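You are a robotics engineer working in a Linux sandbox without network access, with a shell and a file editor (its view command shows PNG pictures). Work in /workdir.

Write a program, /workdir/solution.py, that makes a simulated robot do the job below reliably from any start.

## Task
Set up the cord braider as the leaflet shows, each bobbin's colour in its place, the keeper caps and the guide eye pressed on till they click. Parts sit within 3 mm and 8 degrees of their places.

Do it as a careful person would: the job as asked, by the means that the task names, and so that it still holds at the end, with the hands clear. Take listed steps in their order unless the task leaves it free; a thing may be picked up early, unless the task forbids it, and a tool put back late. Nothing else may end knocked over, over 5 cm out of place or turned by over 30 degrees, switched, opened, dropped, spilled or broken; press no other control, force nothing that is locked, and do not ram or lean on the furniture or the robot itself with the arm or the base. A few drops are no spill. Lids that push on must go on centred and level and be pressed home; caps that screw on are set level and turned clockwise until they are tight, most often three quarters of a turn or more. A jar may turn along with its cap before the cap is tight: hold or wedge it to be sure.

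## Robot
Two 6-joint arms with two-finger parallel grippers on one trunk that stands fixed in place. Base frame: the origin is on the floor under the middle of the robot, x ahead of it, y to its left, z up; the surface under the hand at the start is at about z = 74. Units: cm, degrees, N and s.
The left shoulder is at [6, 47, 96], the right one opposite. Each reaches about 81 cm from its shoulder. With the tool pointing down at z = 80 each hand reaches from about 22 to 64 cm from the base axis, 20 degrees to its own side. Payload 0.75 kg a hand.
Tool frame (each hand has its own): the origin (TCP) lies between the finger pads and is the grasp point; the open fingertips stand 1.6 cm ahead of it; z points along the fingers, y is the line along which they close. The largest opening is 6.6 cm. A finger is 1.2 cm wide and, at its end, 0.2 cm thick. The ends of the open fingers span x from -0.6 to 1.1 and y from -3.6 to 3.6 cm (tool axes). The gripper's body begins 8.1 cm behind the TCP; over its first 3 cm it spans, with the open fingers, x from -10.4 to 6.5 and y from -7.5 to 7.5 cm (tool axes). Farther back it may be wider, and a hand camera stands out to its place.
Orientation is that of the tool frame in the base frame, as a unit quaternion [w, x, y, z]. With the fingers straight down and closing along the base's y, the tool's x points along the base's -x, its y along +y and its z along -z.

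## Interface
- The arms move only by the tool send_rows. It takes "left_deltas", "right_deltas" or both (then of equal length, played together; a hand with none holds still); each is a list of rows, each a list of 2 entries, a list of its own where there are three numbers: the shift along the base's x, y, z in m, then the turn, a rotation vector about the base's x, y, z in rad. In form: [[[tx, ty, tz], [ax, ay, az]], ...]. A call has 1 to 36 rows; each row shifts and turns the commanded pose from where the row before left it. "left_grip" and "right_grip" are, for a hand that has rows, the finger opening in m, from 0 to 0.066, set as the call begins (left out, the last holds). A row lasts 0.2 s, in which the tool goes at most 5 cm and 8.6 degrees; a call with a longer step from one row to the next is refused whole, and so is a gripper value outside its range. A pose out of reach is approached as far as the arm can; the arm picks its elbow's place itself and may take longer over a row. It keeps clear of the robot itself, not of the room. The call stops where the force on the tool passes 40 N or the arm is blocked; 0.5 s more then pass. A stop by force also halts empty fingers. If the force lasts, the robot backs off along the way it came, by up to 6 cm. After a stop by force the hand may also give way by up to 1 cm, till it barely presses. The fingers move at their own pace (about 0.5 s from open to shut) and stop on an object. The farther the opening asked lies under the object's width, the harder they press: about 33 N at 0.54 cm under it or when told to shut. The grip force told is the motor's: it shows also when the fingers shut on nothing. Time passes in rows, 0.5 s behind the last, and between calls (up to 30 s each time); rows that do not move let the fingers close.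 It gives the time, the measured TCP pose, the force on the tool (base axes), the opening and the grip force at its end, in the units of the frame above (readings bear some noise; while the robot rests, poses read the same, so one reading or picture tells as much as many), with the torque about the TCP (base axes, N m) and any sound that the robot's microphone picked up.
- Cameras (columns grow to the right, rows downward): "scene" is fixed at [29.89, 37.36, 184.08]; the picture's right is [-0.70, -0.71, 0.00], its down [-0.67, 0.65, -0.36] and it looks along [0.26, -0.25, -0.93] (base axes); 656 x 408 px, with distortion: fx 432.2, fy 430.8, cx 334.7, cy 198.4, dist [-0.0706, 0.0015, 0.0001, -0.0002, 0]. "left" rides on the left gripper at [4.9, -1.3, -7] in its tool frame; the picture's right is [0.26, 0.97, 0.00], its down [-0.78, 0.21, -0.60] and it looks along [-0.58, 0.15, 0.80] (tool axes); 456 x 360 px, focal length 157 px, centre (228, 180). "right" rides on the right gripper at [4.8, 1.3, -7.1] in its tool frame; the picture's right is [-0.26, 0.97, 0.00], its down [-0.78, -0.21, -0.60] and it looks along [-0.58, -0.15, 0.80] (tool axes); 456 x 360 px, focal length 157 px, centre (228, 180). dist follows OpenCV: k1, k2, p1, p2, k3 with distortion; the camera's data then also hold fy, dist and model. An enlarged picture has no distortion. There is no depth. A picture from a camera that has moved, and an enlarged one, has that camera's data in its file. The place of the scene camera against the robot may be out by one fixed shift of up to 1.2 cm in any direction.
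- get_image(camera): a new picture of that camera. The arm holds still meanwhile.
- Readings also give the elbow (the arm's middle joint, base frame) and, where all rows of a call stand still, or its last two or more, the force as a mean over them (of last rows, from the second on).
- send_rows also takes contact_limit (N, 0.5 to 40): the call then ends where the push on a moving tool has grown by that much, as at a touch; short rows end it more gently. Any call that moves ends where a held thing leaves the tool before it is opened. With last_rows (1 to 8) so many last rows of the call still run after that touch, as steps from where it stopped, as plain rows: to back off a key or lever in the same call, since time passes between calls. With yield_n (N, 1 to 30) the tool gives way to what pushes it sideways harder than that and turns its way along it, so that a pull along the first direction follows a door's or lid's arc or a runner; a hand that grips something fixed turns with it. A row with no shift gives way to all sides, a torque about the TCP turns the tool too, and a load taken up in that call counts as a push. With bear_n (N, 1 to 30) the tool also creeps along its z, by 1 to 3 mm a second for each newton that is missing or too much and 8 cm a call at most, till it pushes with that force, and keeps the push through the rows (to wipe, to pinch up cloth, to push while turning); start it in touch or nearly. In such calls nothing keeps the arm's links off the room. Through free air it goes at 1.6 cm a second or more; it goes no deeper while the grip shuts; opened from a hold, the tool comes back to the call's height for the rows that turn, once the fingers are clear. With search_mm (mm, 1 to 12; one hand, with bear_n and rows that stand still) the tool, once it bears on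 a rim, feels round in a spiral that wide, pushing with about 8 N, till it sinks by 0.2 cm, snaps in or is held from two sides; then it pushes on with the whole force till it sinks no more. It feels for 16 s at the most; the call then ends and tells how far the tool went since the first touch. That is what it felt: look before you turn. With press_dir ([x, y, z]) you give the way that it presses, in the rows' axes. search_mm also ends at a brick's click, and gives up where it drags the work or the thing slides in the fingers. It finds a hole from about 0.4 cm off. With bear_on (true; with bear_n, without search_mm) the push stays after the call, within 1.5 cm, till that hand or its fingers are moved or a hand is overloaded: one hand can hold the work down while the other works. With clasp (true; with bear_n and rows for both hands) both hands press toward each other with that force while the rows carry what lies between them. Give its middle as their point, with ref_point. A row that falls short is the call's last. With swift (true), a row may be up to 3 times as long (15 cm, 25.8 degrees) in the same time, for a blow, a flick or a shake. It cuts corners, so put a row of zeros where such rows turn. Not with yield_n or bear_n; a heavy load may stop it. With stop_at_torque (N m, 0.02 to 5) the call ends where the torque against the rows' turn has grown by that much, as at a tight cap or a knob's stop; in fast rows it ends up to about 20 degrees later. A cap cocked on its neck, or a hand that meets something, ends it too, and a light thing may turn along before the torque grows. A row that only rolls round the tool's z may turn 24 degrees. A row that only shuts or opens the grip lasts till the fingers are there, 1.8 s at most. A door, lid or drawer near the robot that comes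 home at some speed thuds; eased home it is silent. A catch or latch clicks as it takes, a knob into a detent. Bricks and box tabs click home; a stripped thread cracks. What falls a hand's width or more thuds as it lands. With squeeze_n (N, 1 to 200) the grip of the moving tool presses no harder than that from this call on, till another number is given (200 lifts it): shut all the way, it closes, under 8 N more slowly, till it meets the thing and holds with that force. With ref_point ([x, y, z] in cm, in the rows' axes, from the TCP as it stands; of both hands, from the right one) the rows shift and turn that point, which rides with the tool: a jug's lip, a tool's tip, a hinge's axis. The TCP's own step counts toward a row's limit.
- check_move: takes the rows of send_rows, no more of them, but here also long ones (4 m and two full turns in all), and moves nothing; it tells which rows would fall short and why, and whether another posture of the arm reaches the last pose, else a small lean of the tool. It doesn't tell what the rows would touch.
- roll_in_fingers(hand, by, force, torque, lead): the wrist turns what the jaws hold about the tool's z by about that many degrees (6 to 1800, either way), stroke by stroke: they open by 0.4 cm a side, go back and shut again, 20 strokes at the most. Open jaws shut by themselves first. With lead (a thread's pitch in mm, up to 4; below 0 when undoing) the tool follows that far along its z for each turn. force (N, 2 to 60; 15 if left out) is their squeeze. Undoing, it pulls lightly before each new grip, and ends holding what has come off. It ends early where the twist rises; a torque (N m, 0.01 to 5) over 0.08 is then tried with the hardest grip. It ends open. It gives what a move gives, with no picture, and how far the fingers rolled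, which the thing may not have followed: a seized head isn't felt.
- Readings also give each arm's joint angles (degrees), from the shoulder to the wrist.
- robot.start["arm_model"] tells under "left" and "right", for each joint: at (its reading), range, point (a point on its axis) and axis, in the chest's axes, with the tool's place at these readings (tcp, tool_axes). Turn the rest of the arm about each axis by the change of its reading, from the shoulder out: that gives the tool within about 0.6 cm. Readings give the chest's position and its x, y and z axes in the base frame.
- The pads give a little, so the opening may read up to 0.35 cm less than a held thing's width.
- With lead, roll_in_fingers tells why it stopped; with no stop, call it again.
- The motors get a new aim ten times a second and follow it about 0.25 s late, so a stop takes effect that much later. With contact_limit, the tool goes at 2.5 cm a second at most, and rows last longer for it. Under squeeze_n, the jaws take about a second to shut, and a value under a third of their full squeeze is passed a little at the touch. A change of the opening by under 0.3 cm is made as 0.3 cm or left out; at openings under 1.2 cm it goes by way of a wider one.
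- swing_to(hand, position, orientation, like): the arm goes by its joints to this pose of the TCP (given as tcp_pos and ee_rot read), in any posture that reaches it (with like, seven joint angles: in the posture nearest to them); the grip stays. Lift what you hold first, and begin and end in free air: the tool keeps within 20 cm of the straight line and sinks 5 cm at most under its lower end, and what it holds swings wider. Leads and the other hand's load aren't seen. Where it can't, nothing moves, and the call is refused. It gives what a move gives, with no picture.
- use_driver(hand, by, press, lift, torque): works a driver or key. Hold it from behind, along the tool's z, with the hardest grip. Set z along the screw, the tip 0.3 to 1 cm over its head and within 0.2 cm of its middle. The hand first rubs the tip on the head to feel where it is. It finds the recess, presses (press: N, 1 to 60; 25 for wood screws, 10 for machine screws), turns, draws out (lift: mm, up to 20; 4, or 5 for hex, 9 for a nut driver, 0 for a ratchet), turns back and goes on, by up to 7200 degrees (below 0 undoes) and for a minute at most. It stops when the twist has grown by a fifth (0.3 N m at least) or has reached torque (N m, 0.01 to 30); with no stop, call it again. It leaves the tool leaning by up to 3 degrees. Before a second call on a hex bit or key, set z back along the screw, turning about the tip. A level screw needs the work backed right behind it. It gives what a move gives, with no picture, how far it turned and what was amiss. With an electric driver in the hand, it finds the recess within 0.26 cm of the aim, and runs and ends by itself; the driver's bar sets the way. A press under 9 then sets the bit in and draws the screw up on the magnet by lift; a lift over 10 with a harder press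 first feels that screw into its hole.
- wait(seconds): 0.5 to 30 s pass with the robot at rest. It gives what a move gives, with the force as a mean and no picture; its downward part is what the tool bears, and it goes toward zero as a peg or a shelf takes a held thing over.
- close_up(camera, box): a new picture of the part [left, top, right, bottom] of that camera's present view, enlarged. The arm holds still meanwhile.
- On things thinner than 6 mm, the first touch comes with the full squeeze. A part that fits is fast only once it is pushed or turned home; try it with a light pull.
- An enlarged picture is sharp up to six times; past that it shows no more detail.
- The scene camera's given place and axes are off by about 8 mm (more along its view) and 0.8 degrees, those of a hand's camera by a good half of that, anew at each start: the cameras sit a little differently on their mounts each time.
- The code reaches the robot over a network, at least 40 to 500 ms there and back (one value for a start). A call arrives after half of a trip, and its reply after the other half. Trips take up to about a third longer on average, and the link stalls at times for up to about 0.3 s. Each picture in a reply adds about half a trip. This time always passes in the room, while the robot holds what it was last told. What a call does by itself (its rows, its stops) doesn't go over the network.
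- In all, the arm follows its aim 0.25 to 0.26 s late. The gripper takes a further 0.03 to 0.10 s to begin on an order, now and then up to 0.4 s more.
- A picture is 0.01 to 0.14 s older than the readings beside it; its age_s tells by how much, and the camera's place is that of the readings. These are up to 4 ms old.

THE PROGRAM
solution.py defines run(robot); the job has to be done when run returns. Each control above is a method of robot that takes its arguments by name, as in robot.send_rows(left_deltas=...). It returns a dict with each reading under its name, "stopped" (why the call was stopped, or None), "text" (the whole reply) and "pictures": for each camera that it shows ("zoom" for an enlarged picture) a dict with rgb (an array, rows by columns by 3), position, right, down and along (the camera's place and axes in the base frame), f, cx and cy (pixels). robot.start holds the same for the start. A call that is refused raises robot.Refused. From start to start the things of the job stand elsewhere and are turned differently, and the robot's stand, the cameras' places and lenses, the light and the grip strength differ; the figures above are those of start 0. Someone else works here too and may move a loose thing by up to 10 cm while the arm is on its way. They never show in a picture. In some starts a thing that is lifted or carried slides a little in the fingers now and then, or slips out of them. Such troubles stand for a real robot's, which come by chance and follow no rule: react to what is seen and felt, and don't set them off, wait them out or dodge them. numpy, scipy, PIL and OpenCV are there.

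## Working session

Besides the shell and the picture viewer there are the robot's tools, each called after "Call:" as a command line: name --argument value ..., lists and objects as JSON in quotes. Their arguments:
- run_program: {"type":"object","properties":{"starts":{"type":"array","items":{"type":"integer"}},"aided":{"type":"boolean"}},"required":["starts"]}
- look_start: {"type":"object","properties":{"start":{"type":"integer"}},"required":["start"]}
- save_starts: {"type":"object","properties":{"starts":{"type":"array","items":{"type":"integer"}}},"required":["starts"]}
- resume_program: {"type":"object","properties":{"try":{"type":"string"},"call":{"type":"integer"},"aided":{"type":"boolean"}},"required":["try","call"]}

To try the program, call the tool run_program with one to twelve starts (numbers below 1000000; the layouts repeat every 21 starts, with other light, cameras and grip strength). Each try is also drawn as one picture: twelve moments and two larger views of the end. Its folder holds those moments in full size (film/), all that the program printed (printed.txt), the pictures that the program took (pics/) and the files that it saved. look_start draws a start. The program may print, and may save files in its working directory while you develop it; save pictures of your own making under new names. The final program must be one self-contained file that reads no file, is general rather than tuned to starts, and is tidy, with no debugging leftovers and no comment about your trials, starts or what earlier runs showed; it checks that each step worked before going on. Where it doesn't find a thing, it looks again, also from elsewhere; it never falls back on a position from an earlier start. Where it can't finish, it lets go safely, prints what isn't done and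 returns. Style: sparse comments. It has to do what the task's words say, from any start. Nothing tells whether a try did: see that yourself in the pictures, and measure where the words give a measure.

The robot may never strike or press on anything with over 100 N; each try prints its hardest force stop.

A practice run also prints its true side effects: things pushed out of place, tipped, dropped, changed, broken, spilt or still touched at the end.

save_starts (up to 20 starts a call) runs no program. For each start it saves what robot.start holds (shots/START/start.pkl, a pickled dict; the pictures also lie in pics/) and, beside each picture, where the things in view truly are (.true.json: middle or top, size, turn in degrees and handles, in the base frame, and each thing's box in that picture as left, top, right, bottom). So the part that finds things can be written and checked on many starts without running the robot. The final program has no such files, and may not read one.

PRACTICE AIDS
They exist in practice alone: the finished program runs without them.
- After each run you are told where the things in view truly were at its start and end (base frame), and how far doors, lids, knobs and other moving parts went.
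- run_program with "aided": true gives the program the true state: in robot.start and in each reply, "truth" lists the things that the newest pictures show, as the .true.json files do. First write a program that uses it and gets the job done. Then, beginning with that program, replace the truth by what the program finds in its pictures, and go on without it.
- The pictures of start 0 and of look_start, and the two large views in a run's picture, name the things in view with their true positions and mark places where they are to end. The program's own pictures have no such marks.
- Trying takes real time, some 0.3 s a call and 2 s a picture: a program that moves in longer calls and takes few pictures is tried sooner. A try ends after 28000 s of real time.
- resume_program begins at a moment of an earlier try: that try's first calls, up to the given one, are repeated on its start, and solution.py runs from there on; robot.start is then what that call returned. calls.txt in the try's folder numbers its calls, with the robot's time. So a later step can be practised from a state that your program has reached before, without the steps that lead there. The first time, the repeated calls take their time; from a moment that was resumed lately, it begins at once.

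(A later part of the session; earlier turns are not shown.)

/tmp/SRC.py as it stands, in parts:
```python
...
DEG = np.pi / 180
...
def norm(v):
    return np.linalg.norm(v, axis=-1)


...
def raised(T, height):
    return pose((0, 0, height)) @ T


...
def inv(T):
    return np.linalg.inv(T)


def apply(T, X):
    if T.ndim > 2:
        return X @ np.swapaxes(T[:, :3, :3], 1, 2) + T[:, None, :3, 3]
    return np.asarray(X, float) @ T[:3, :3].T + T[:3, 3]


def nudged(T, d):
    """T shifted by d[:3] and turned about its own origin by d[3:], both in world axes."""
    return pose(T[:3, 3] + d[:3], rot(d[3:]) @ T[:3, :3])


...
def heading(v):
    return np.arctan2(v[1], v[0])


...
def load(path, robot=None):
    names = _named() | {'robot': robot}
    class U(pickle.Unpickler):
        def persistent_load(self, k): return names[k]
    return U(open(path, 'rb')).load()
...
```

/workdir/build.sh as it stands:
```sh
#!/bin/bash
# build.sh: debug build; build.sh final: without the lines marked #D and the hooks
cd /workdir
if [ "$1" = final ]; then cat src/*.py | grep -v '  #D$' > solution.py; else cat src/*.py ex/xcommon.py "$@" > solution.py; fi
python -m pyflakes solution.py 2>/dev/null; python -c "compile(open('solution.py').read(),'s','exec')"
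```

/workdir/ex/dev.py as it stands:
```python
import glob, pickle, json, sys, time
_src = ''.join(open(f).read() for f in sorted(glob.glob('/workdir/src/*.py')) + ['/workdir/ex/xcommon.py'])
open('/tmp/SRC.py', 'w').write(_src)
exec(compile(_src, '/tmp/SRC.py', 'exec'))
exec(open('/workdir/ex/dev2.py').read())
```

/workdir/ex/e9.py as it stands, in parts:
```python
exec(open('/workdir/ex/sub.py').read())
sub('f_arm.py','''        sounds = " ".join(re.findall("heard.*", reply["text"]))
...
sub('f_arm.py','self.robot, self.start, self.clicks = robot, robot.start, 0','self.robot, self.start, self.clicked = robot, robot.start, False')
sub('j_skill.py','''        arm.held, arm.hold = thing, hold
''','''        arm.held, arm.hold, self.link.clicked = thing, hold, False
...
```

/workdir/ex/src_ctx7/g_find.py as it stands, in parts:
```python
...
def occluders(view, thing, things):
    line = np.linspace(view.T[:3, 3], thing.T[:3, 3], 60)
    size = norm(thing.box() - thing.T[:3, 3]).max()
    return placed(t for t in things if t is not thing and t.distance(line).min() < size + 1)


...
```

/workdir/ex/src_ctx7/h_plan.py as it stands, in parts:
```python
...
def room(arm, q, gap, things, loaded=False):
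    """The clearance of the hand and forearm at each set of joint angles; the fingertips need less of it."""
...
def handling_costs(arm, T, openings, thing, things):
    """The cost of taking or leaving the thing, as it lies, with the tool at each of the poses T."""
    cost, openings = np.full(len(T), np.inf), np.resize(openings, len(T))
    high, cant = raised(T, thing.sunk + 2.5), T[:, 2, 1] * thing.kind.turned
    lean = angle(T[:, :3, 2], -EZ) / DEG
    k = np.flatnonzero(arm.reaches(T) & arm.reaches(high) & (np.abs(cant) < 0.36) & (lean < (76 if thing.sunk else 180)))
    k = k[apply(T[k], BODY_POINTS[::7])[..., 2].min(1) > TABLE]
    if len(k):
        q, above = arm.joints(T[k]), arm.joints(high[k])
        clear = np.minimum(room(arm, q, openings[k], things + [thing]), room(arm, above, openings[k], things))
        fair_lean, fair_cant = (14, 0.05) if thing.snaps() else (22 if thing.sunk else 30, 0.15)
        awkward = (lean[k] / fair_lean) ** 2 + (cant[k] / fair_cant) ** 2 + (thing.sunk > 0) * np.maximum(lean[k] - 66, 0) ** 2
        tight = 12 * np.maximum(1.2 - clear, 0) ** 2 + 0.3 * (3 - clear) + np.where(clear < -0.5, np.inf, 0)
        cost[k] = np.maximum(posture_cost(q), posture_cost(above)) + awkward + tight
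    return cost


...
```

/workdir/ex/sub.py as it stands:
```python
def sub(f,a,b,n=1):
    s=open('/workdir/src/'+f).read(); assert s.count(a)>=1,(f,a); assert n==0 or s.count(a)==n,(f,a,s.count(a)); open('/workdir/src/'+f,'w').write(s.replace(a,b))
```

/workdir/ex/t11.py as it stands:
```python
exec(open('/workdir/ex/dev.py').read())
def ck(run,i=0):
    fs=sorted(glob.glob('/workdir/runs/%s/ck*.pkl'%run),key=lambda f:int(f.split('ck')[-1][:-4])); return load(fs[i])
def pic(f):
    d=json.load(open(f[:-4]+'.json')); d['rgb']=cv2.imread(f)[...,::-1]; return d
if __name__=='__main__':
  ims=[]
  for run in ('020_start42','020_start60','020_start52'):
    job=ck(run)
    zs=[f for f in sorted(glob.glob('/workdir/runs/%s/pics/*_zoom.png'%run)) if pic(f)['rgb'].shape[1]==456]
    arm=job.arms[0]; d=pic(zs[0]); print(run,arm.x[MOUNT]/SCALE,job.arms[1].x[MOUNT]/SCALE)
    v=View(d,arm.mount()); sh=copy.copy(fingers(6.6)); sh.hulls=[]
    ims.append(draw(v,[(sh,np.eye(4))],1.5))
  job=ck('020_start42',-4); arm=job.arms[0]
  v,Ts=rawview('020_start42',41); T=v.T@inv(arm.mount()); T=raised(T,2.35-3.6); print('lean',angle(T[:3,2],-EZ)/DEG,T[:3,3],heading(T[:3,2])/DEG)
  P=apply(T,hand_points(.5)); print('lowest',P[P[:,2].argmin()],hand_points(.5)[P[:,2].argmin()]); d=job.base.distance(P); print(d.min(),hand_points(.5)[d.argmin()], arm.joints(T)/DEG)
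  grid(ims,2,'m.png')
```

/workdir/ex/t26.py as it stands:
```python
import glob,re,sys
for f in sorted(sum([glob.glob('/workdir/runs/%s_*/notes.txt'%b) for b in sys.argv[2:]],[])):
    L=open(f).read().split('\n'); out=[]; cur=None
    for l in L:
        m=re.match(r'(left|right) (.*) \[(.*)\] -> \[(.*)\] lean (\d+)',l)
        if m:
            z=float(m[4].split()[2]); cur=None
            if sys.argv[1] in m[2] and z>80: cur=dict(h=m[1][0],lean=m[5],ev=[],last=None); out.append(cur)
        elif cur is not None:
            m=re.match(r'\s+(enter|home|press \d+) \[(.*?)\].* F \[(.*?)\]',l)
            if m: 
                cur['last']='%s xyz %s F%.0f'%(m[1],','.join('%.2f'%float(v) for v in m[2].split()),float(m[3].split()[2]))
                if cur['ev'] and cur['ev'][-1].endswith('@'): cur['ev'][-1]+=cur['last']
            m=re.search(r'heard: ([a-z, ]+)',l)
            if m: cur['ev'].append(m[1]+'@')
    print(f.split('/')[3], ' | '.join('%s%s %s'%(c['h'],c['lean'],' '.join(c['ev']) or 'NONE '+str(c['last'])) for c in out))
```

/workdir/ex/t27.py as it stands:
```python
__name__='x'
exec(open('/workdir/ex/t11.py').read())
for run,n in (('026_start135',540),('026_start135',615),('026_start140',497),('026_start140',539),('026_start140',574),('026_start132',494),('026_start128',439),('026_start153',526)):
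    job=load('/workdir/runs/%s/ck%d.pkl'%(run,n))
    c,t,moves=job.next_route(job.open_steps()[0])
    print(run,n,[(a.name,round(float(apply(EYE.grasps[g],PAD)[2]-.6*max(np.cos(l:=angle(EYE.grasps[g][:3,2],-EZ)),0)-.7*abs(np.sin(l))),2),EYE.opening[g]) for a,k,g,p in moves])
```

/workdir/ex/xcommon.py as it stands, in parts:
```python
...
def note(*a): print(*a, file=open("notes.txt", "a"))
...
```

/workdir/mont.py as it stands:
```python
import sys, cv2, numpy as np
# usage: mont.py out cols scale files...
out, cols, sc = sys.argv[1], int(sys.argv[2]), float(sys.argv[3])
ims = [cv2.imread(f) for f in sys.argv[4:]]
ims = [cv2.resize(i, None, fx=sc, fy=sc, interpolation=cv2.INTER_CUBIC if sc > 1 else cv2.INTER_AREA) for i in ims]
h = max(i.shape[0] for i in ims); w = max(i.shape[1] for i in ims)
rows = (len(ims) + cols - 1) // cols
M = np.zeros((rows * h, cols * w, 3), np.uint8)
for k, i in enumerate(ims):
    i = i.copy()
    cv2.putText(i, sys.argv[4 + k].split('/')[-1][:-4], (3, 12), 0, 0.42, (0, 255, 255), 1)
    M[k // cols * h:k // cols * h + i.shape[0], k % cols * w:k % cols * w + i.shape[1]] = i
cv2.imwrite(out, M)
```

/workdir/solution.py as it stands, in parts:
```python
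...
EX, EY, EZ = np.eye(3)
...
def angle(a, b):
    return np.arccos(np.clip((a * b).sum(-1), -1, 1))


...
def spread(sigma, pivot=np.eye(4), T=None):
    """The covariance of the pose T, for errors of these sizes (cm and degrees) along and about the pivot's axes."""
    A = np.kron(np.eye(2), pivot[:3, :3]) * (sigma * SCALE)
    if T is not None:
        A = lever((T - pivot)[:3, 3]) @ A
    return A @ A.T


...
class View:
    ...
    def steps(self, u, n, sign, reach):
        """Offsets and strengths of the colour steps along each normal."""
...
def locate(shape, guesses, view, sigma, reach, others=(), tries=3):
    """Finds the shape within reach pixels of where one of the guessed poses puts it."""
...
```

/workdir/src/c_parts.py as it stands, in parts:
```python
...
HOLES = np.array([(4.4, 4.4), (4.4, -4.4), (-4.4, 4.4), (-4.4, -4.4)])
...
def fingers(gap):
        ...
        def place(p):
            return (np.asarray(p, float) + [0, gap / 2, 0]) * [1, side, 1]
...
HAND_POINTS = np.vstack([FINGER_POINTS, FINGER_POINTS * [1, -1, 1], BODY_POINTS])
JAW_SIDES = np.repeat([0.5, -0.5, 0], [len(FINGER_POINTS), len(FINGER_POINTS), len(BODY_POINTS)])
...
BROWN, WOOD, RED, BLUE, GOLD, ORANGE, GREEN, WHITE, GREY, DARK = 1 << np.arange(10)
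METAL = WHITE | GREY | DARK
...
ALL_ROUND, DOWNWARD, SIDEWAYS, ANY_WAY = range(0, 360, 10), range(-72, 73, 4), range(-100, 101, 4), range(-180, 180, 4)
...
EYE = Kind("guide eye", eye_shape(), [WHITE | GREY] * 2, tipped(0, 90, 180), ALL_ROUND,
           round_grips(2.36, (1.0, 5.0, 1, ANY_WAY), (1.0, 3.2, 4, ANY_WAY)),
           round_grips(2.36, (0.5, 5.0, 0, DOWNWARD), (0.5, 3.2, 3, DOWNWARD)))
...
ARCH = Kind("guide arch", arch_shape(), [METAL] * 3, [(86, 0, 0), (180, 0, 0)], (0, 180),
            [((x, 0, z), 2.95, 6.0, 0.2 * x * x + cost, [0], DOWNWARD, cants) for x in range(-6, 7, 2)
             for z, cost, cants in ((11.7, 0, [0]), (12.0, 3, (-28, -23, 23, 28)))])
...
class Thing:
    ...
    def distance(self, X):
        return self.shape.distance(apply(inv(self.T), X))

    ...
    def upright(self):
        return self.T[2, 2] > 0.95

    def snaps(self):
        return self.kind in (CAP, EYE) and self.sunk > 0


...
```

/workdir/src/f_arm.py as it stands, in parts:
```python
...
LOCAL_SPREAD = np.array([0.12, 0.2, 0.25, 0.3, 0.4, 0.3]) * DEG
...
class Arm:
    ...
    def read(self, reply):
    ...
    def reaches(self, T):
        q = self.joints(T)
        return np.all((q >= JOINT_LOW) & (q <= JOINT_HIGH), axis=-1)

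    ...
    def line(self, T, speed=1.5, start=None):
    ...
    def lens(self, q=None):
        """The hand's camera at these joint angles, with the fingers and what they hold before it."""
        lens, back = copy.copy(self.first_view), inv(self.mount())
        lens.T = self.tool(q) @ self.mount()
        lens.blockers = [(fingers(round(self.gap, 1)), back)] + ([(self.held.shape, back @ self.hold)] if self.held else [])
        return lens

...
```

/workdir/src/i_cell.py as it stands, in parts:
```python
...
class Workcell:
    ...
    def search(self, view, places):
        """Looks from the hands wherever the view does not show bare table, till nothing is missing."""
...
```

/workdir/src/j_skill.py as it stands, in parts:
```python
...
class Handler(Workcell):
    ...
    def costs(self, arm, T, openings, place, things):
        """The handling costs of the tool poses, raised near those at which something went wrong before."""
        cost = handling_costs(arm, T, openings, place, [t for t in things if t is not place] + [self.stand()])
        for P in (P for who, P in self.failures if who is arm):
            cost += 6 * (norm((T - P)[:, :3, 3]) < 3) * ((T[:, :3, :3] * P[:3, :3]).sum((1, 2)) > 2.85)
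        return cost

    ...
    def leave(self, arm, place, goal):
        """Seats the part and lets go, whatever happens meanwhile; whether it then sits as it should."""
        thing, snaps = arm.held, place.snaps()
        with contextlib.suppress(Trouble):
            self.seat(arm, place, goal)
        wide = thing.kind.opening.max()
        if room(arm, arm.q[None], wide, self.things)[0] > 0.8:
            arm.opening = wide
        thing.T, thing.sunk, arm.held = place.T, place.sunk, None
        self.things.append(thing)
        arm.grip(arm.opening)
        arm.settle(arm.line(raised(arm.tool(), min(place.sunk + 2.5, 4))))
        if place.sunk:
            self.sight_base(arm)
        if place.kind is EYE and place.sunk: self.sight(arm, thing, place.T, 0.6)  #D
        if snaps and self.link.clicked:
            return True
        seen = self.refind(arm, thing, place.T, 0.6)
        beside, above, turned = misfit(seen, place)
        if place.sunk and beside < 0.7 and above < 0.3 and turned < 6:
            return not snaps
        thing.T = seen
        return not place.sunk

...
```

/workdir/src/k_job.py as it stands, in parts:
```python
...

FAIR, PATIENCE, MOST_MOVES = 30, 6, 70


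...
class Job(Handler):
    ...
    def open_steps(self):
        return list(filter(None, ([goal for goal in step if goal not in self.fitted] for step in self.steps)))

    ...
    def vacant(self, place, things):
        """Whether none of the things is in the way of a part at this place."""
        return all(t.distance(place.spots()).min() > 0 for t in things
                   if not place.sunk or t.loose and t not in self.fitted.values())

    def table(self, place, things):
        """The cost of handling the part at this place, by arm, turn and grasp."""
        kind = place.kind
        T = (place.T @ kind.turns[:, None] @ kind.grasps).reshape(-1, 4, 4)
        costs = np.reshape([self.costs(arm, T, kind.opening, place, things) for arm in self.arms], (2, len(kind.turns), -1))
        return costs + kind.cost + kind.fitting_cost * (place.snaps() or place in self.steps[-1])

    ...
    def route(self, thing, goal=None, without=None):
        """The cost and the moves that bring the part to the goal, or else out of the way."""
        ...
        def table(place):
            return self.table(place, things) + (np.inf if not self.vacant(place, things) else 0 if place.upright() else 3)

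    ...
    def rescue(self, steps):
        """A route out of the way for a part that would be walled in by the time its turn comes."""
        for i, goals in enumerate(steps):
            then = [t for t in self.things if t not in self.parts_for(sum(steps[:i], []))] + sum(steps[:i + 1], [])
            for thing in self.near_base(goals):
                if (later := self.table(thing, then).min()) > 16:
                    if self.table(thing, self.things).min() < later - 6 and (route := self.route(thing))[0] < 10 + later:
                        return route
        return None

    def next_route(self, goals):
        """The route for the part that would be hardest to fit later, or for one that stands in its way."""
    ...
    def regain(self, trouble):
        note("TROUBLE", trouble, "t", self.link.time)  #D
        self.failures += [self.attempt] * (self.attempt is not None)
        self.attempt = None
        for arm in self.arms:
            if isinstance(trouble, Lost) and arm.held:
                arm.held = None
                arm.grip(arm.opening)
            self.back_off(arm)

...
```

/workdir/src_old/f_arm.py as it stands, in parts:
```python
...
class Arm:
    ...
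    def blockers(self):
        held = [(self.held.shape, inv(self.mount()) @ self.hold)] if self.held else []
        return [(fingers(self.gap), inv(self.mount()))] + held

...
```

```bash
cd /workdir && python ex/t26.py eye 027; for r in runs/027*; do grep -A2 "upright" $r/notes.txt | grep -v base | cut -c1-110 | tr '\n' ' '; echo; done; for s in 151 149; do echo == $s; grep -B7 -A6 "^TROUBLE" runs/027_start$s/notes.txt | cut -c1-150; done
```

```text
027_start130 r29 NONE None | r29 snap@press 9 xyz 0.21,-0.12,0.12 F14
027_start148 l21 snap@press 18 xyz 0.02,-0.03,0.11 F18
027_start149 r29 snap@press 9 xyz 0.22,-0.04,0.10 F16
027_start151 r28 NONE None | r28 snap@press 12 xyz 0.08,-0.03,0.08 F17
027_start156 l3 snap@press 9 xyz 0.12,0.04,0.22 F18
027_start161 r29 snap@press 15 xyz 0.10,-0.04,0.07 F15
027_start162 l16 snap@press 9 xyz 0.09,0.12,0.12 F14
027_start165 r12 snap@press 9 xyz 0.11,-0.03,0.19 F14
   upright [ 0.02 -0.07 -0.01] rot 0.3 aim [-0.01  0.28  0.2 ] F [ 0.74  0.28 -2.83] gap 2.24  sight #92 0.79 218 own 1.00 [-0.08 -0.15  0.06 -1.46  0.81 -0.01] 
   upright [-0.01  0.04  0.02] rot 0.1 aim [-0.1  -0.3   1.27] F [ 3.5  -1.45 -3.74] gap 2.23  sight #117 0.78 237 own 1.00 [-0.08  0.05  0.07  0.89  0.13  0.  ] 
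   upright [-0.01  0.1   0.12] rot 0.3 aim [-0.29  0.17 -0.88] F [1.86 0.37 0.32] gap 2.23  sight #85 0.80 219 own 1.00 [-0.04 -0.21  0.1  -1.67  0.16  0.08] 
   upright [0.05 0.05 0.17] rot 0.3 aim [-0.01  0.29  0.54] F [ 3.46  3.94 -2.5 ] gap 2.24  sight #96 0.75 221 own 0.97 [-0.09 -0.09  0.09 -1.69  0.66  0.01] 
   upright [ 0.09 -0.01  0.05] rot 0.3 aim [-0.23 -0.22  0.44] F [ 7.62 -5.04  0.22] gap 2.21  sight #107 0.69 270 own 1.00 [-0.02  0.05  0.1  -0.08  0.08  0.04] 
   upright [-0.   -0.01  0.01] rot 0.3 aim [-0.03 -0.07  0.54] F [5.19 5.65 1.73] gap 2.24  sight #94 0.78 211 own 0.97 [-0.13 -0.08  0.04 -1.25  0.95 -0.05] 
   upright [-0.05  0.03  0.07] rot 0.4 aim [-0.03 -0.31  0.72] F [-1.28  1.99 -4.45] gap 2.24  sight #109 0.80 258 own 1.00 [-0.09  0.09  0.09  1.04  0.36  0.04] 
   upright [0.01 0.   0.  ] rot 0.1 aim [-0.01  0.24 -0.23] F [-0.75 -1.24 -1.18] gap 2.24  sight #84 0.69 238 own 1.00 [-0.09 -0.14  0.1  -1.62  0.04  0.01] 
== 151
   relaxed [-0.13  0.21 -0.14] rot 0.2 aim [ 0.02 -0.26  0.78] F [ 0.55 -0.81 -6.51] gap 2.76
 base 0.96 111 [ 0.    0.05 -0.03  0.02  0.22 -0.05]
 sight #82 0.93 230 own 1.00 [ 0.37 -0.01 -0.17  0.   -0.    0.25]
CK 488
cost 12.8
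right guide eye [42.31 -9.12 78.59] -> [48.55  2.82 91.6 ] lean 28 t 1192.1
 sight #83 0.40 280 own 0.76 [ 0.31 -2.15 -1.09 -0.08 -0.93 -0.12]
TROUBLE the guide eye is not where it was t 1218.3
LOOK 1 missing ['guide eye'] tipped [] t 1226.1
LOOK 2 missing ['guide eye'] tipped [] t 1244.1
LOOK 3 missing [] tipped [] t 1264.7
CK 524
cost 13.3
right guide eye [ 43.53 -10.18  75.35] -> [48.55  2.82 91.6 ] lean 28 t 1276.7
== 149
 base 0.94 511 [ 0.01 -0.05 -0.03 -0.07 -0.22 -0.03]
CK 417
cost 6.2
right keeper cap [ 49.3  -36.28  73.89] -> [45.9  -6.11 85.4 ] lean 4 t 1055.9
 sight #65 0.96 193 own 1.00 [-0.22 -0.18  0.13 -0.17  0.01 -0.02]
    go [0.02 0.03 0.06 0.16 0.07 0.02]
 sight #66 0.02 194 own 0.00 [ 0.64 -0.28  0.38 -0.21  0.05  0.08]
TROUBLE the keeper cap is not where it was t 1071.7
LOOK 5 missing [] tipped [] t 1078.6
CK 435
cost 6.1
right keeper cap [ 52.5  -41.23  73.92] -> [45.9  -6.11 85.4 ] lean 3 t 1078.6
 sight #67 0.95 193 own 1.00 [-0.21 -0.15  0.12 -0.52  0.14 -0.09]
    go [-0.05  0.02  0.13 -0.02 -0.13 -0.25]
```

```bash
cd /workdir && grep -B2 "guide eye .*->" runs/027_start130/notes.txt | grep CK; cat > ex/t28.py <<'E'
__name__='x'
exec(open('/workdir/ex/t11.py').read())
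run='027_start130'
ns=sorted(int(f.split('ck')[-1][:-4]) for f in glob.glob('/workdir/runs/%s/ck*.pkl'%run))
for n in ns[ns.index(503)-1:ns.index(503)+1]:
    job=load('/workdir/runs/%s/ck%d.pkl'%(run,n))
    c,t,moves=job.next_route(job.open_steps()[0]); a,k,g,p=moves[0]
    seen=nudged(t.T,np.r_[.19,.19,.05,0,0,0]); T=seen@EYE.turns[k]@EYE.grasps[g]
    print(n,'open',EYE.opening[g],'az',heading(T[:3,2])/DEG,'y',T[:3,1],'eye rel',(inv(job.base.T)@seen)[:3,3])
    for h in (0,.8,1.8):
        P=raised(T,h); X=apply(P,HAND_POINTS)+np.outer(EYE.opening[g]*JAW_SIDES,P[:3,1])
        d=[(th.distance(X).min().round(2),th.kind.name if th.kind else 'base',HAND_POINTS[th.distance(X).argmin()],apply(inv(job.base.T),X[th.distance(X).argmin()])) for th in job.things if th is not t]
        print(h,sorted(d,key=lambda x:x[0])[:2])
E
python ex/t28.py; python mont.py pics/m.png 3 0.9 runs/027_start130/dbg084.jpg runs/027_start130/dbg085.jpg runs/027_start130/dbg088.jpg
```

```text
CK 489
CK 503
489 open 5.0 az 118.65490363844495 y [-0.87 -0.5  -0.01] eye rel [ -5.25 -13.18  -3.39]
0 [(np.float64(0.27), 'base', array([-0.12, -0.29,  1.6 ]), array([ -3.15, -11.27,  -1.82])), (np.float64(1.13), 'guide arch', array([-2.8, -4.2, -5.7]), array([  0.76, -10.45,   5.91]))]
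0.8 [(np.float64(0.27), 'base', array([-0.12, -0.29,  1.6 ]), array([ -3.15, -11.27,  -1.02])), (np.float64(1.13), 'guide arch', array([-2.8, -4.2, -5.7]), array([  0.76, -10.45,   6.71]))]
1.8 [(np.float64(0.27), 'base', array([-0.12, -0.29,  1.6 ]), array([ -3.15, -11.27,  -0.02])), (np.float64(1.13), 'guide arch', array([-2.8, -4.2, -5.7]), array([  0.76, -10.45,   7.71]))]
503 open 5.0 az 80.24720850008973 y [-0.98  0.17  0.  ] eye rel [ -5.25 -13.18  -3.39]
0 [(np.float64(0.19), 'base', array([ 1.2 , -0.96, -0.32]), array([ -2.11, -15.26,  -0.83])), (np.float64(0.81), 'guide arch', array([-10.4,  -2.3,  -9.6]), array([-2.21, -9.58, 12.94]))]
0.8 [(np.float64(0.71), 'base', array([ 1.12, -0.9 ,  0.06]), array([ -2.12, -15.  ,  -0.33])), (np.float64(0.81), 'guide arch', array([-10.4,  -2.3,  -9.6]), array([-2.21, -9.58, 13.74]))]
1.8 [(np.float64(1.06), 'base', array([-0.12,  0.29,  1.6 ]), array([ -7.88, -12.06,  -0.05])), (np.float64(1.16), 'guide arch', array([-9.13, -2.3 , -9.6 ]), array([ -2.41, -10.66,  14.12]))]
```

View /workdir/pics/m.png

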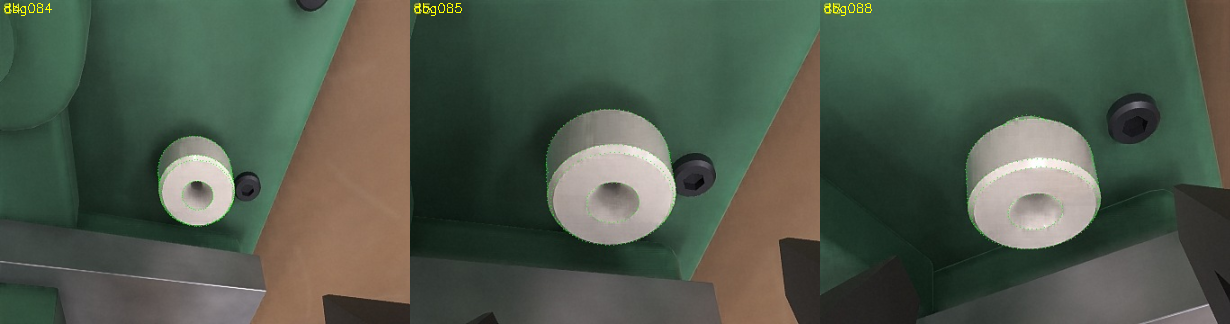

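```bash
cd /workdir && cat > ex/t29.py <<'E'
import glob,re,sys,collections,numpy as np
np.set_printoptions(suppress=True,precision=2,linewidth=150)
D=collections.defaultdict(list); tries=collections.defaultdict(list)
for f in sorted(sum([glob.glob('/workdir/runs/%s_*/notes.txt'%b) for b in sys.argv[1:]],[])):
    cur=None; rel=False
    for l in open(f):
        m=re.match(r'(left|right) (.*) \[(.*)\] -> \[(.*)\] lean (\d+)',l)
        if m: cur=m[2].split()[-1] if float(m[4].split()[2])>76.5 else None; rel=False; n=0
        elif cur and l.startswith('   enter'): n+=1
        elif cur and 'relaxed' in l: rel=True; tries[cur].append(n)
        elif rel and l.startswith(' sight'):
            v=np.array(re.search(r'\[(.*)\]',l)[1].split(),float); rel=False
            D[cur].append((np.hypot(*v[:2]),v[2],np.linalg.norm(v[3:]) if cur in('arch','crank') else np.hypot(*v[3:5])))
for k,v in D.items(): v=np.array(v); print(k,len(v),'med',np.median(v,0),'max',v.max(0),'min',v.min(0), 'top turned',np.sort(v[:,2])[-4:], 'beside',np.sort(v[:,0])[-4:])
for k,v in tries.items(): print(k,sorted(collections.Counter(v).items()))
E
python ex/t29.py 023 024 025 026 027; grep -h "^TROUBLE" runs/02[4567]*/notes.txt | sed 's/ t [0-9.]*$//' | sort | uniq -c | sort -rn
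```

```text
carrier 135 med [ 0.04 -0.06  0.22] max [0.47 0.25 0.71] min [ 0.   -0.26  0.01] top turned [0.6  0.63 0.64 0.71] beside [0.09 0.19 0.31 0.47]
bobbin 136 med [0.08 0.03 0.11] max [0.19 0.12 0.71] min [ 0.01 -0.01  0.01] top turned [0.48 0.66 0.66 0.71] beside [0.15 0.17 0.17 0.19]
arch 35 med [ 0.07 -0.12  0.05] max [ 0.41 -0.04  0.25] min [ 0.01 -0.18  0.01] top turned [0.17 0.2  0.24 0.25] beside [0.34 0.34 0.37 0.41]
crank 30 med [ 0.09 -0.04  1.35] max [0.39 0.16 3.27] min [ 0.01 -0.14  0.61] top turned [2.14 2.27 2.62 3.27] beside [0.14 0.14 0.14 0.39]
cap 1 med [0.06 0.15 0.13] max [0.06 0.15 0.13] min [0.06 0.15 0.13] top turned [0.13] beside [0.06]
eye 17 med [0.13 0.11 1.27] max [0.27 0.4  1.81] min [0.05 0.04 0.11] top turned [1.62 1.67 1.68 1.81] beside [0.17 0.21 0.24 0.27]
carrier [(1, 115), (2, 15), (3, 2), (4, 2), (6, 1)]
bobbin [(1, 121), (2, 13), (3, 2)]
cap [(0, 1), (1, 127), (2, 9)]
arch [(0, 1), (1, 28), (2, 4), (3, 2)]
eye [(0, 3), (1, 30), (2, 2), (3, 3), (6, 1)]
crank [(1, 18), (2, 6), (3, 3), (5, 1), (6, 2)]
     12 TROUBLE the arch does not show
     11 TROUBLE no hand can bring the guide eye to its place
      3 TROUBLE the keeper cap is not where it was
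      3 TROUBLE the guide eye is not where it was
      3 TROUBLE the guide eye is not home
      3 TROUBLE the fingers did not close on the guide eye
      1 TROUBLE the left hand fell short
      1 TROUBLE the keeper cap does not show in the fingers
      1 TROUBLE the guide arch is not home
      1 TROUBLE the carrier slipped out of the fingers
      1 TROUBLE the carrier cannot be brought to its place as it is held
      1 TROUBLE the blue bobbin is not where it was
      1 TROUBLE something holds the right hand back
```

```bash
cd /workdir && cat > ex/e10.py <<'E'
exec(open('/workdir/ex/sub.py').read())
sub('j_skill.py','above < 0.3 and turned < 6:','above < 0.3 and turned < 4.5:')
E
python ex/e10.py; ./build.sh final; cat ex/undef.py | head -30; python ex/undef.py; wc solution.py; awk 'length>120' solution.py | wc -l; awk 'length>125' solution.py | wc -l; grep -c "#" solution.py; grep -n "note(\|state(\|DEBUG\|LOGS\|shown(\|heard(\|checkpoint" solution.py
```

```text
import ast,builtins,sys
src=open('/workdir/solution.py').read(); tree=ast.parse(src)
defined=set(dir(builtins)); used={}
for n in ast.walk(tree):
    if isinstance(n,(ast.FunctionDef,ast.ClassDef)): defined.add(n.name)
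    elif isinstance(n,ast.Name):
        if isinstance(n.ctx,ast.Load): used[n.id]=n.lineno
        else: defined.add(n.id)
    elif isinstance(n,ast.arg): defined.add(n.arg)
    elif isinstance(n,ast.alias): defined.add((n.asname or n.name).split('.')[0])
    elif isinstance(n,ast.ExceptHandler) and n.name: defined.add(n.name)
attrs={n.attr for n in ast.walk(tree) if isinstance(n,ast.Attribute)}
print('undefined',{k:v for k,v in used.items() if k not in defined and k!='__name__'})
print('unused',sorted(d for d in defined-set(dir(builtins)) if d not in used and d not in attrs and not d.startswith('_')))
print('long',[i+1 for i,l in enumerate(src.split('\n')) if len(l)>125 and '#D' not in l][:30])
undefined {}
unused ['run']
long [427, 432, 1106, 1383, 1630]
 1887 12066 93832 solution.py
19
5
17
```

```bash
cd /workdir && awk 'length>120 {print FILENAME":"FNR": "$0}' src/*.py | grep -v "#D$"
```

```text
src/c_parts.py:110:                   (ORANGE, 0.3, 0.25, 0.4), (GREEN, -0.6, 0, -0.2), (WHITE, -0.17, -0.2, 0.8), (GREY, -0.17, -0.21, 0.2),
src/c_parts.py:173:              [((0, 0, 0.4), 2.45, 5.2, 0, (0, 180), SIDEWAYS, [0])], [((4.85, 0, 2.7), 1.9, 5.2, 3, ALL_ROUND, SIDEWAYS, [0])])
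src/c_parts.py:178: SOUGHT = [(Kind("arch in its holder", arch_shape().box(*ARCH_BLOCK), [METAL] * 3 + [WOOD]), WOOD, {ARCH: 3.4, ARCH_HOLDER: 0}),
src/f_arm.py:10: CALIBRATION_SPREAD = np.r_[[0.9] * 3, np.array([1.5, 2, 2.5, 3, 3.5, 3]) * DEG, [0.7] * 3, [0.4 * DEG] * 3, LOCAL_SPREAD]
src/f_arm.py:241:         lens.blockers = [(fingers(round(self.gap, 1)), back)] + ([(self.held.shape, back @ self.hold)] if self.held else [])
src/g_find.py:22:     """The shares of the thing's visible spots that have its own tints and the table's, and the share that is visible."""
src/g_find.py:118:             fit = locate(place.shape, place.T, near, spread([0.2, 0.2, 0.4, 1, 1, 1]), reach, occluders(view, place, things))
src/g_find.py:141:     T, edge = max(((T, X[np.abs(X[:, 0] - x) < 0.5]) for T, X in lines for x in X[::8, 0]), key=lambda line: len(line[1]))
src/h_plan.py:25:         return np.concatenate([room(arm, q[some], gap[some], things, loaded) for some in (slice(half), slice(half, None))])
src/h_plan.py:45:     k = np.flatnonzero(arm.reaches(T) & arm.reaches(high) & (np.abs(cant) < 0.36) & (lean < (76 if thing.sunk else 180)))
src/h_plan.py:51:         awkward = (lean[k] / fair_lean) ** 2 + (cant[k] / fair_cant) ** 2 + (thing.sunk > 0) * np.maximum(lean[k] - 66, 0) ** 2
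src/i_cell.py:58:         """Joint angles at which the hand's camera has the target just beyond the fingertips, at one of the distances."""
src/i_cell.py:219:             slipped = max(locate(shape, [raised(swings, -drop) for drop in np.arange(5) / 2], view, 2 * sigma, 15, others, 10),
src/j_skill.py:33:     back = next(d for d in itertools.count(0, 0.1) if kind.shape.distance(points - foot + d * way).min() > 0.05 and d > 1)
src/k_job.py:9:             [part(BOBBINS[colour], B @ pose((*hole, 1.6)), 6.3) for hole, colour in zip(HOLES, ("blue", "red", "red", "gold"))],
src/k_job.py:39:         costs = np.reshape([self.costs(arm, T, kind.opening, place, things) for arm in self.arms], (2, len(kind.turns), -1))
src/k_job.py:68:             return self.table(place, things) + (np.inf if not self.vacant(place, things) else 0 if place.upright() else 3)
src/k_job.py:89:                         pushing = np.maximum(*(self.table(place, things).min(1, keepdims=True) for place in (start, end)))
src/k_job.py:107:                     if self.table(thing, self.things).min() < later - 6 and (route := self.route(thing))[0] < 10 + later:
```

```bash
cd /workdir && cat > ex/e11.py <<'E'
exec(open('/workdir/ex/sub.py').read())
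sub('c_parts.py','''                  (ORANGE, 0.3, 0.25, 0.4), (GREEN, -0.6, 0, -0.2), (WHITE, -0.17, -0.2, 0.8), (GREY, -0.17, -0.21, 0.2),
                  (DARK, -0.18, -0.24, -0.65)])''','''                  (ORANGE, 0.3, 0.25, 0.4), (GREEN, -0.6, 0, -0.2), (WHITE, -0.17, -0.2, 0.8),
                  (GREY, -0.17, -0.21, 0.2), (DARK, -0.18, -0.24, -0.65)])''')
sub('c_parts.py','''(0, 180), SIDEWAYS, [0])], [((4.85''','''(0, 180), SIDEWAYS, [0])],
             [((4.85''')
sub('c_parts.py','''[METAL] * 3 + [WOOD]), WOOD, {ARCH: 3.4''','''[METAL] * 3 + [WOOD]), WOOD,
           {ARCH: 3.4''')
sub('f_arm.py','''CALIBRATION_SPREAD = np.r_[[0.9] * 3, np.array([1.5, 2, 2.5, 3, 3.5, 3]) * DEG, [0.7] * 3, [0.4 * DEG] * 3, LOCAL_SPREAD]''',
'''ZERO_SPREAD = np.array([1.5, 2, 2.5, 3, 3.5, 3]) * DEG
CALIBRATION_SPREAD = np.r_[[0.9] * 3, ZERO_SPREAD, [0.7] * 3, [0.4 * DEG] * 3, LOCAL_SPREAD]''')
sub('f_arm.py','''        lens.blockers = [(fingers(round(self.gap, 1)), back)] + ([(self.held.shape, back @ self.hold)] if self.held else [])
''','''        lens.blockers = [(fingers(round(self.gap, 1)), back)]
        if self.held:
            lens.blockers.append((self.held.shape, back @ self.hold))
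''')
sub('g_find.py','''"""The shares of the thing's visible spots that have its own tints and the table's, and the share that is visible."""''',
'''"""The shares of the thing's visible spots that have its own tints and the table's, and the visible share."""''')
sub('g_find.py','''            fit = locate(place.shape, place.T, near, spread([0.2, 0.2, 0.4, 1, 1, 1]), reach, occluders(view, place, things))
''','''            sigma = spread([0.2, 0.2, 0.4, 1, 1, 1])
            fit = locate(place.shape, place.T, near, sigma, reach, occluders(view, place, things))
''')
sub('g_find.py','''    T, edge = max(((T, X[np.abs(X[:, 0] - x) < 0.5]) for T, X in lines for x in X[::8, 0]), key=lambda line: len(line[1]))
''','''    strips = ((T, X[np.abs(X[:, 0] - x) < 0.5]) for T, X in lines for x in X[::8, 0])
    T, edge = max(strips, key=lambda strip: len(strip[1]))
''')
sub('h_plan.py','''        return np.concatenate([room(arm, q[some], gap[some], things, loaded) for some in (slice(half), slice(half, None))])
''','''        return np.r_[room(arm, q[:half], gap[:half], things, loaded), room(arm, q[half:], gap[half:], things, loaded)]
''')
sub('h_plan.py','''    lean = angle(T[:, :3, 2], -EZ) / DEG
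    k = np.flatnonzero(arm.reaches(T) & arm.reaches(high) & (np.abs(cant) < 0.36) & (lean < (76 if thing.sunk else 180)))
''','''    lean = angle(T[:, :3, 2], -EZ) / DEG
    too_flat = np.maximum(lean - 66, 0) * (thing.sunk > 0)
    k = np.flatnonzero(arm.reaches(T) & arm.reaches(high) & (np.abs(cant) < 0.36) & (too_flat < 10))
''')
sub('h_plan.py','''+ (thing.sunk > 0) * np.maximum(lean[k] - 66, 0) ** 2''','''+ too_flat[k] ** 2''')
sub('i_cell.py','''"""Joint angles at which the hand's camera has the target just beyond the fingertips, at one of the distances."""''',
'''"""Joint angles at which the hand's camera sees the target past the fingertips, at one of the distances."""''')
sub('i_cell.py','''            slipped = max(locate(shape, [raised(swings, -drop) for drop in np.arange(5) / 2], view, 2 * sigma, 15, others, 10),
''','''            slides = [raised(swings, -drop) for drop in np.arange(5) / 2]
            slipped = max(locate(shape, slides, view, 2 * sigma, 15, others, 10),
''')
sub('j_skill.py','''    back = next(d for d in itertools.count(0, 0.1) if kind.shape.distance(points - foot + d * way).min() > 0.05 and d > 1)
''','''    back = next(d for d in itertools.count(1.1, 0.1) if kind.shape.distance(points - foot + d * way).min() > 0.05)
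''')
sub('k_job.py','''FAIR, PATIENCE, MOST_MOVES = 30, 6, 70
''','''COLOURS = "blue", "red", "red", "gold"
FAIR, PATIENCE, MOST_MOVES = 30, 6, 70
''')
sub('k_job.py','''zip(HOLES, ("blue", "red", "red", "gold"))]''','''zip(HOLES, COLOURS)]''')
sub('k_job.py','''        costs = np.reshape([self.costs(arm, T, kind.opening, place, things) for arm in self.arms], (2, len(kind.turns), -1))
        return costs + kind.cost + kind.fitting_cost * (place.snaps() or place in self.steps[-1])
''','''        costs = [self.costs(arm, T, kind.opening, place, things).reshape(len(kind.turns), -1) for arm in self.arms]
        return np.array(costs) + kind.cost + kind.fitting_cost * (place.snaps() or place in self.steps[-1])
''')
sub('k_job.py','''            return self.table(place, things) + (np.inf if not self.vacant(place, things) else 0 if place.upright() else 3)
''','''            return self.table(place, things) + (3 * (not place.upright()) if self.vacant(place, things) else np.inf)
''')
sub('k_job.py','''                        pushing = np.maximum(*(self.table(place, things).min(1, keepdims=True) for place in (start, end)))
''','''                        pushing = np.maximum(*(self.table(p, things).min(1, keepdims=True) for p in (start, end)))
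''')
sub('k_job.py','''                if (later := self.table(thing, then).min()) > 16:
                    if self.table(thing, self.things).min() < later - 6 and (route := self.route(thing))[0] < 10 + later:
                        return route
''','''                later = self.table(thing, then).min()
                if later > 16 and self.table(thing, self.things).min() < later - 6:
                    if (route := self.route(thing))[0] < 10 + later:
                        return route
''')
sub('k_job.py','''        note("TROUBLE", trouble, "t", self.link.time)  #D
''','''        print("Setback: %s." % trouble)
        note("TROUBLE", trouble, "t", self.link.time)  #D
''')
E
python ex/e11.py; sed -i "s/^        print(''.join(l for l in open('notes.txt').*$//" ex/xcommon.py; ./build.sh final; python ex/undef.py; awk 'length>120' solution.py | wc -l; ./build.sh; python ex/t27.py | head -3
```

```text
undefined {}
unused ['run']
long []
0
026_start135 540 [('right', 1.0, np.float64(5.0)), ('left', 1.0, np.float64(5.0))]
026_start135 615 [('left', 1.0, np.float64(5.0))]
026_start140 497 [('right', 1.0, np.float64(5.0))]
```

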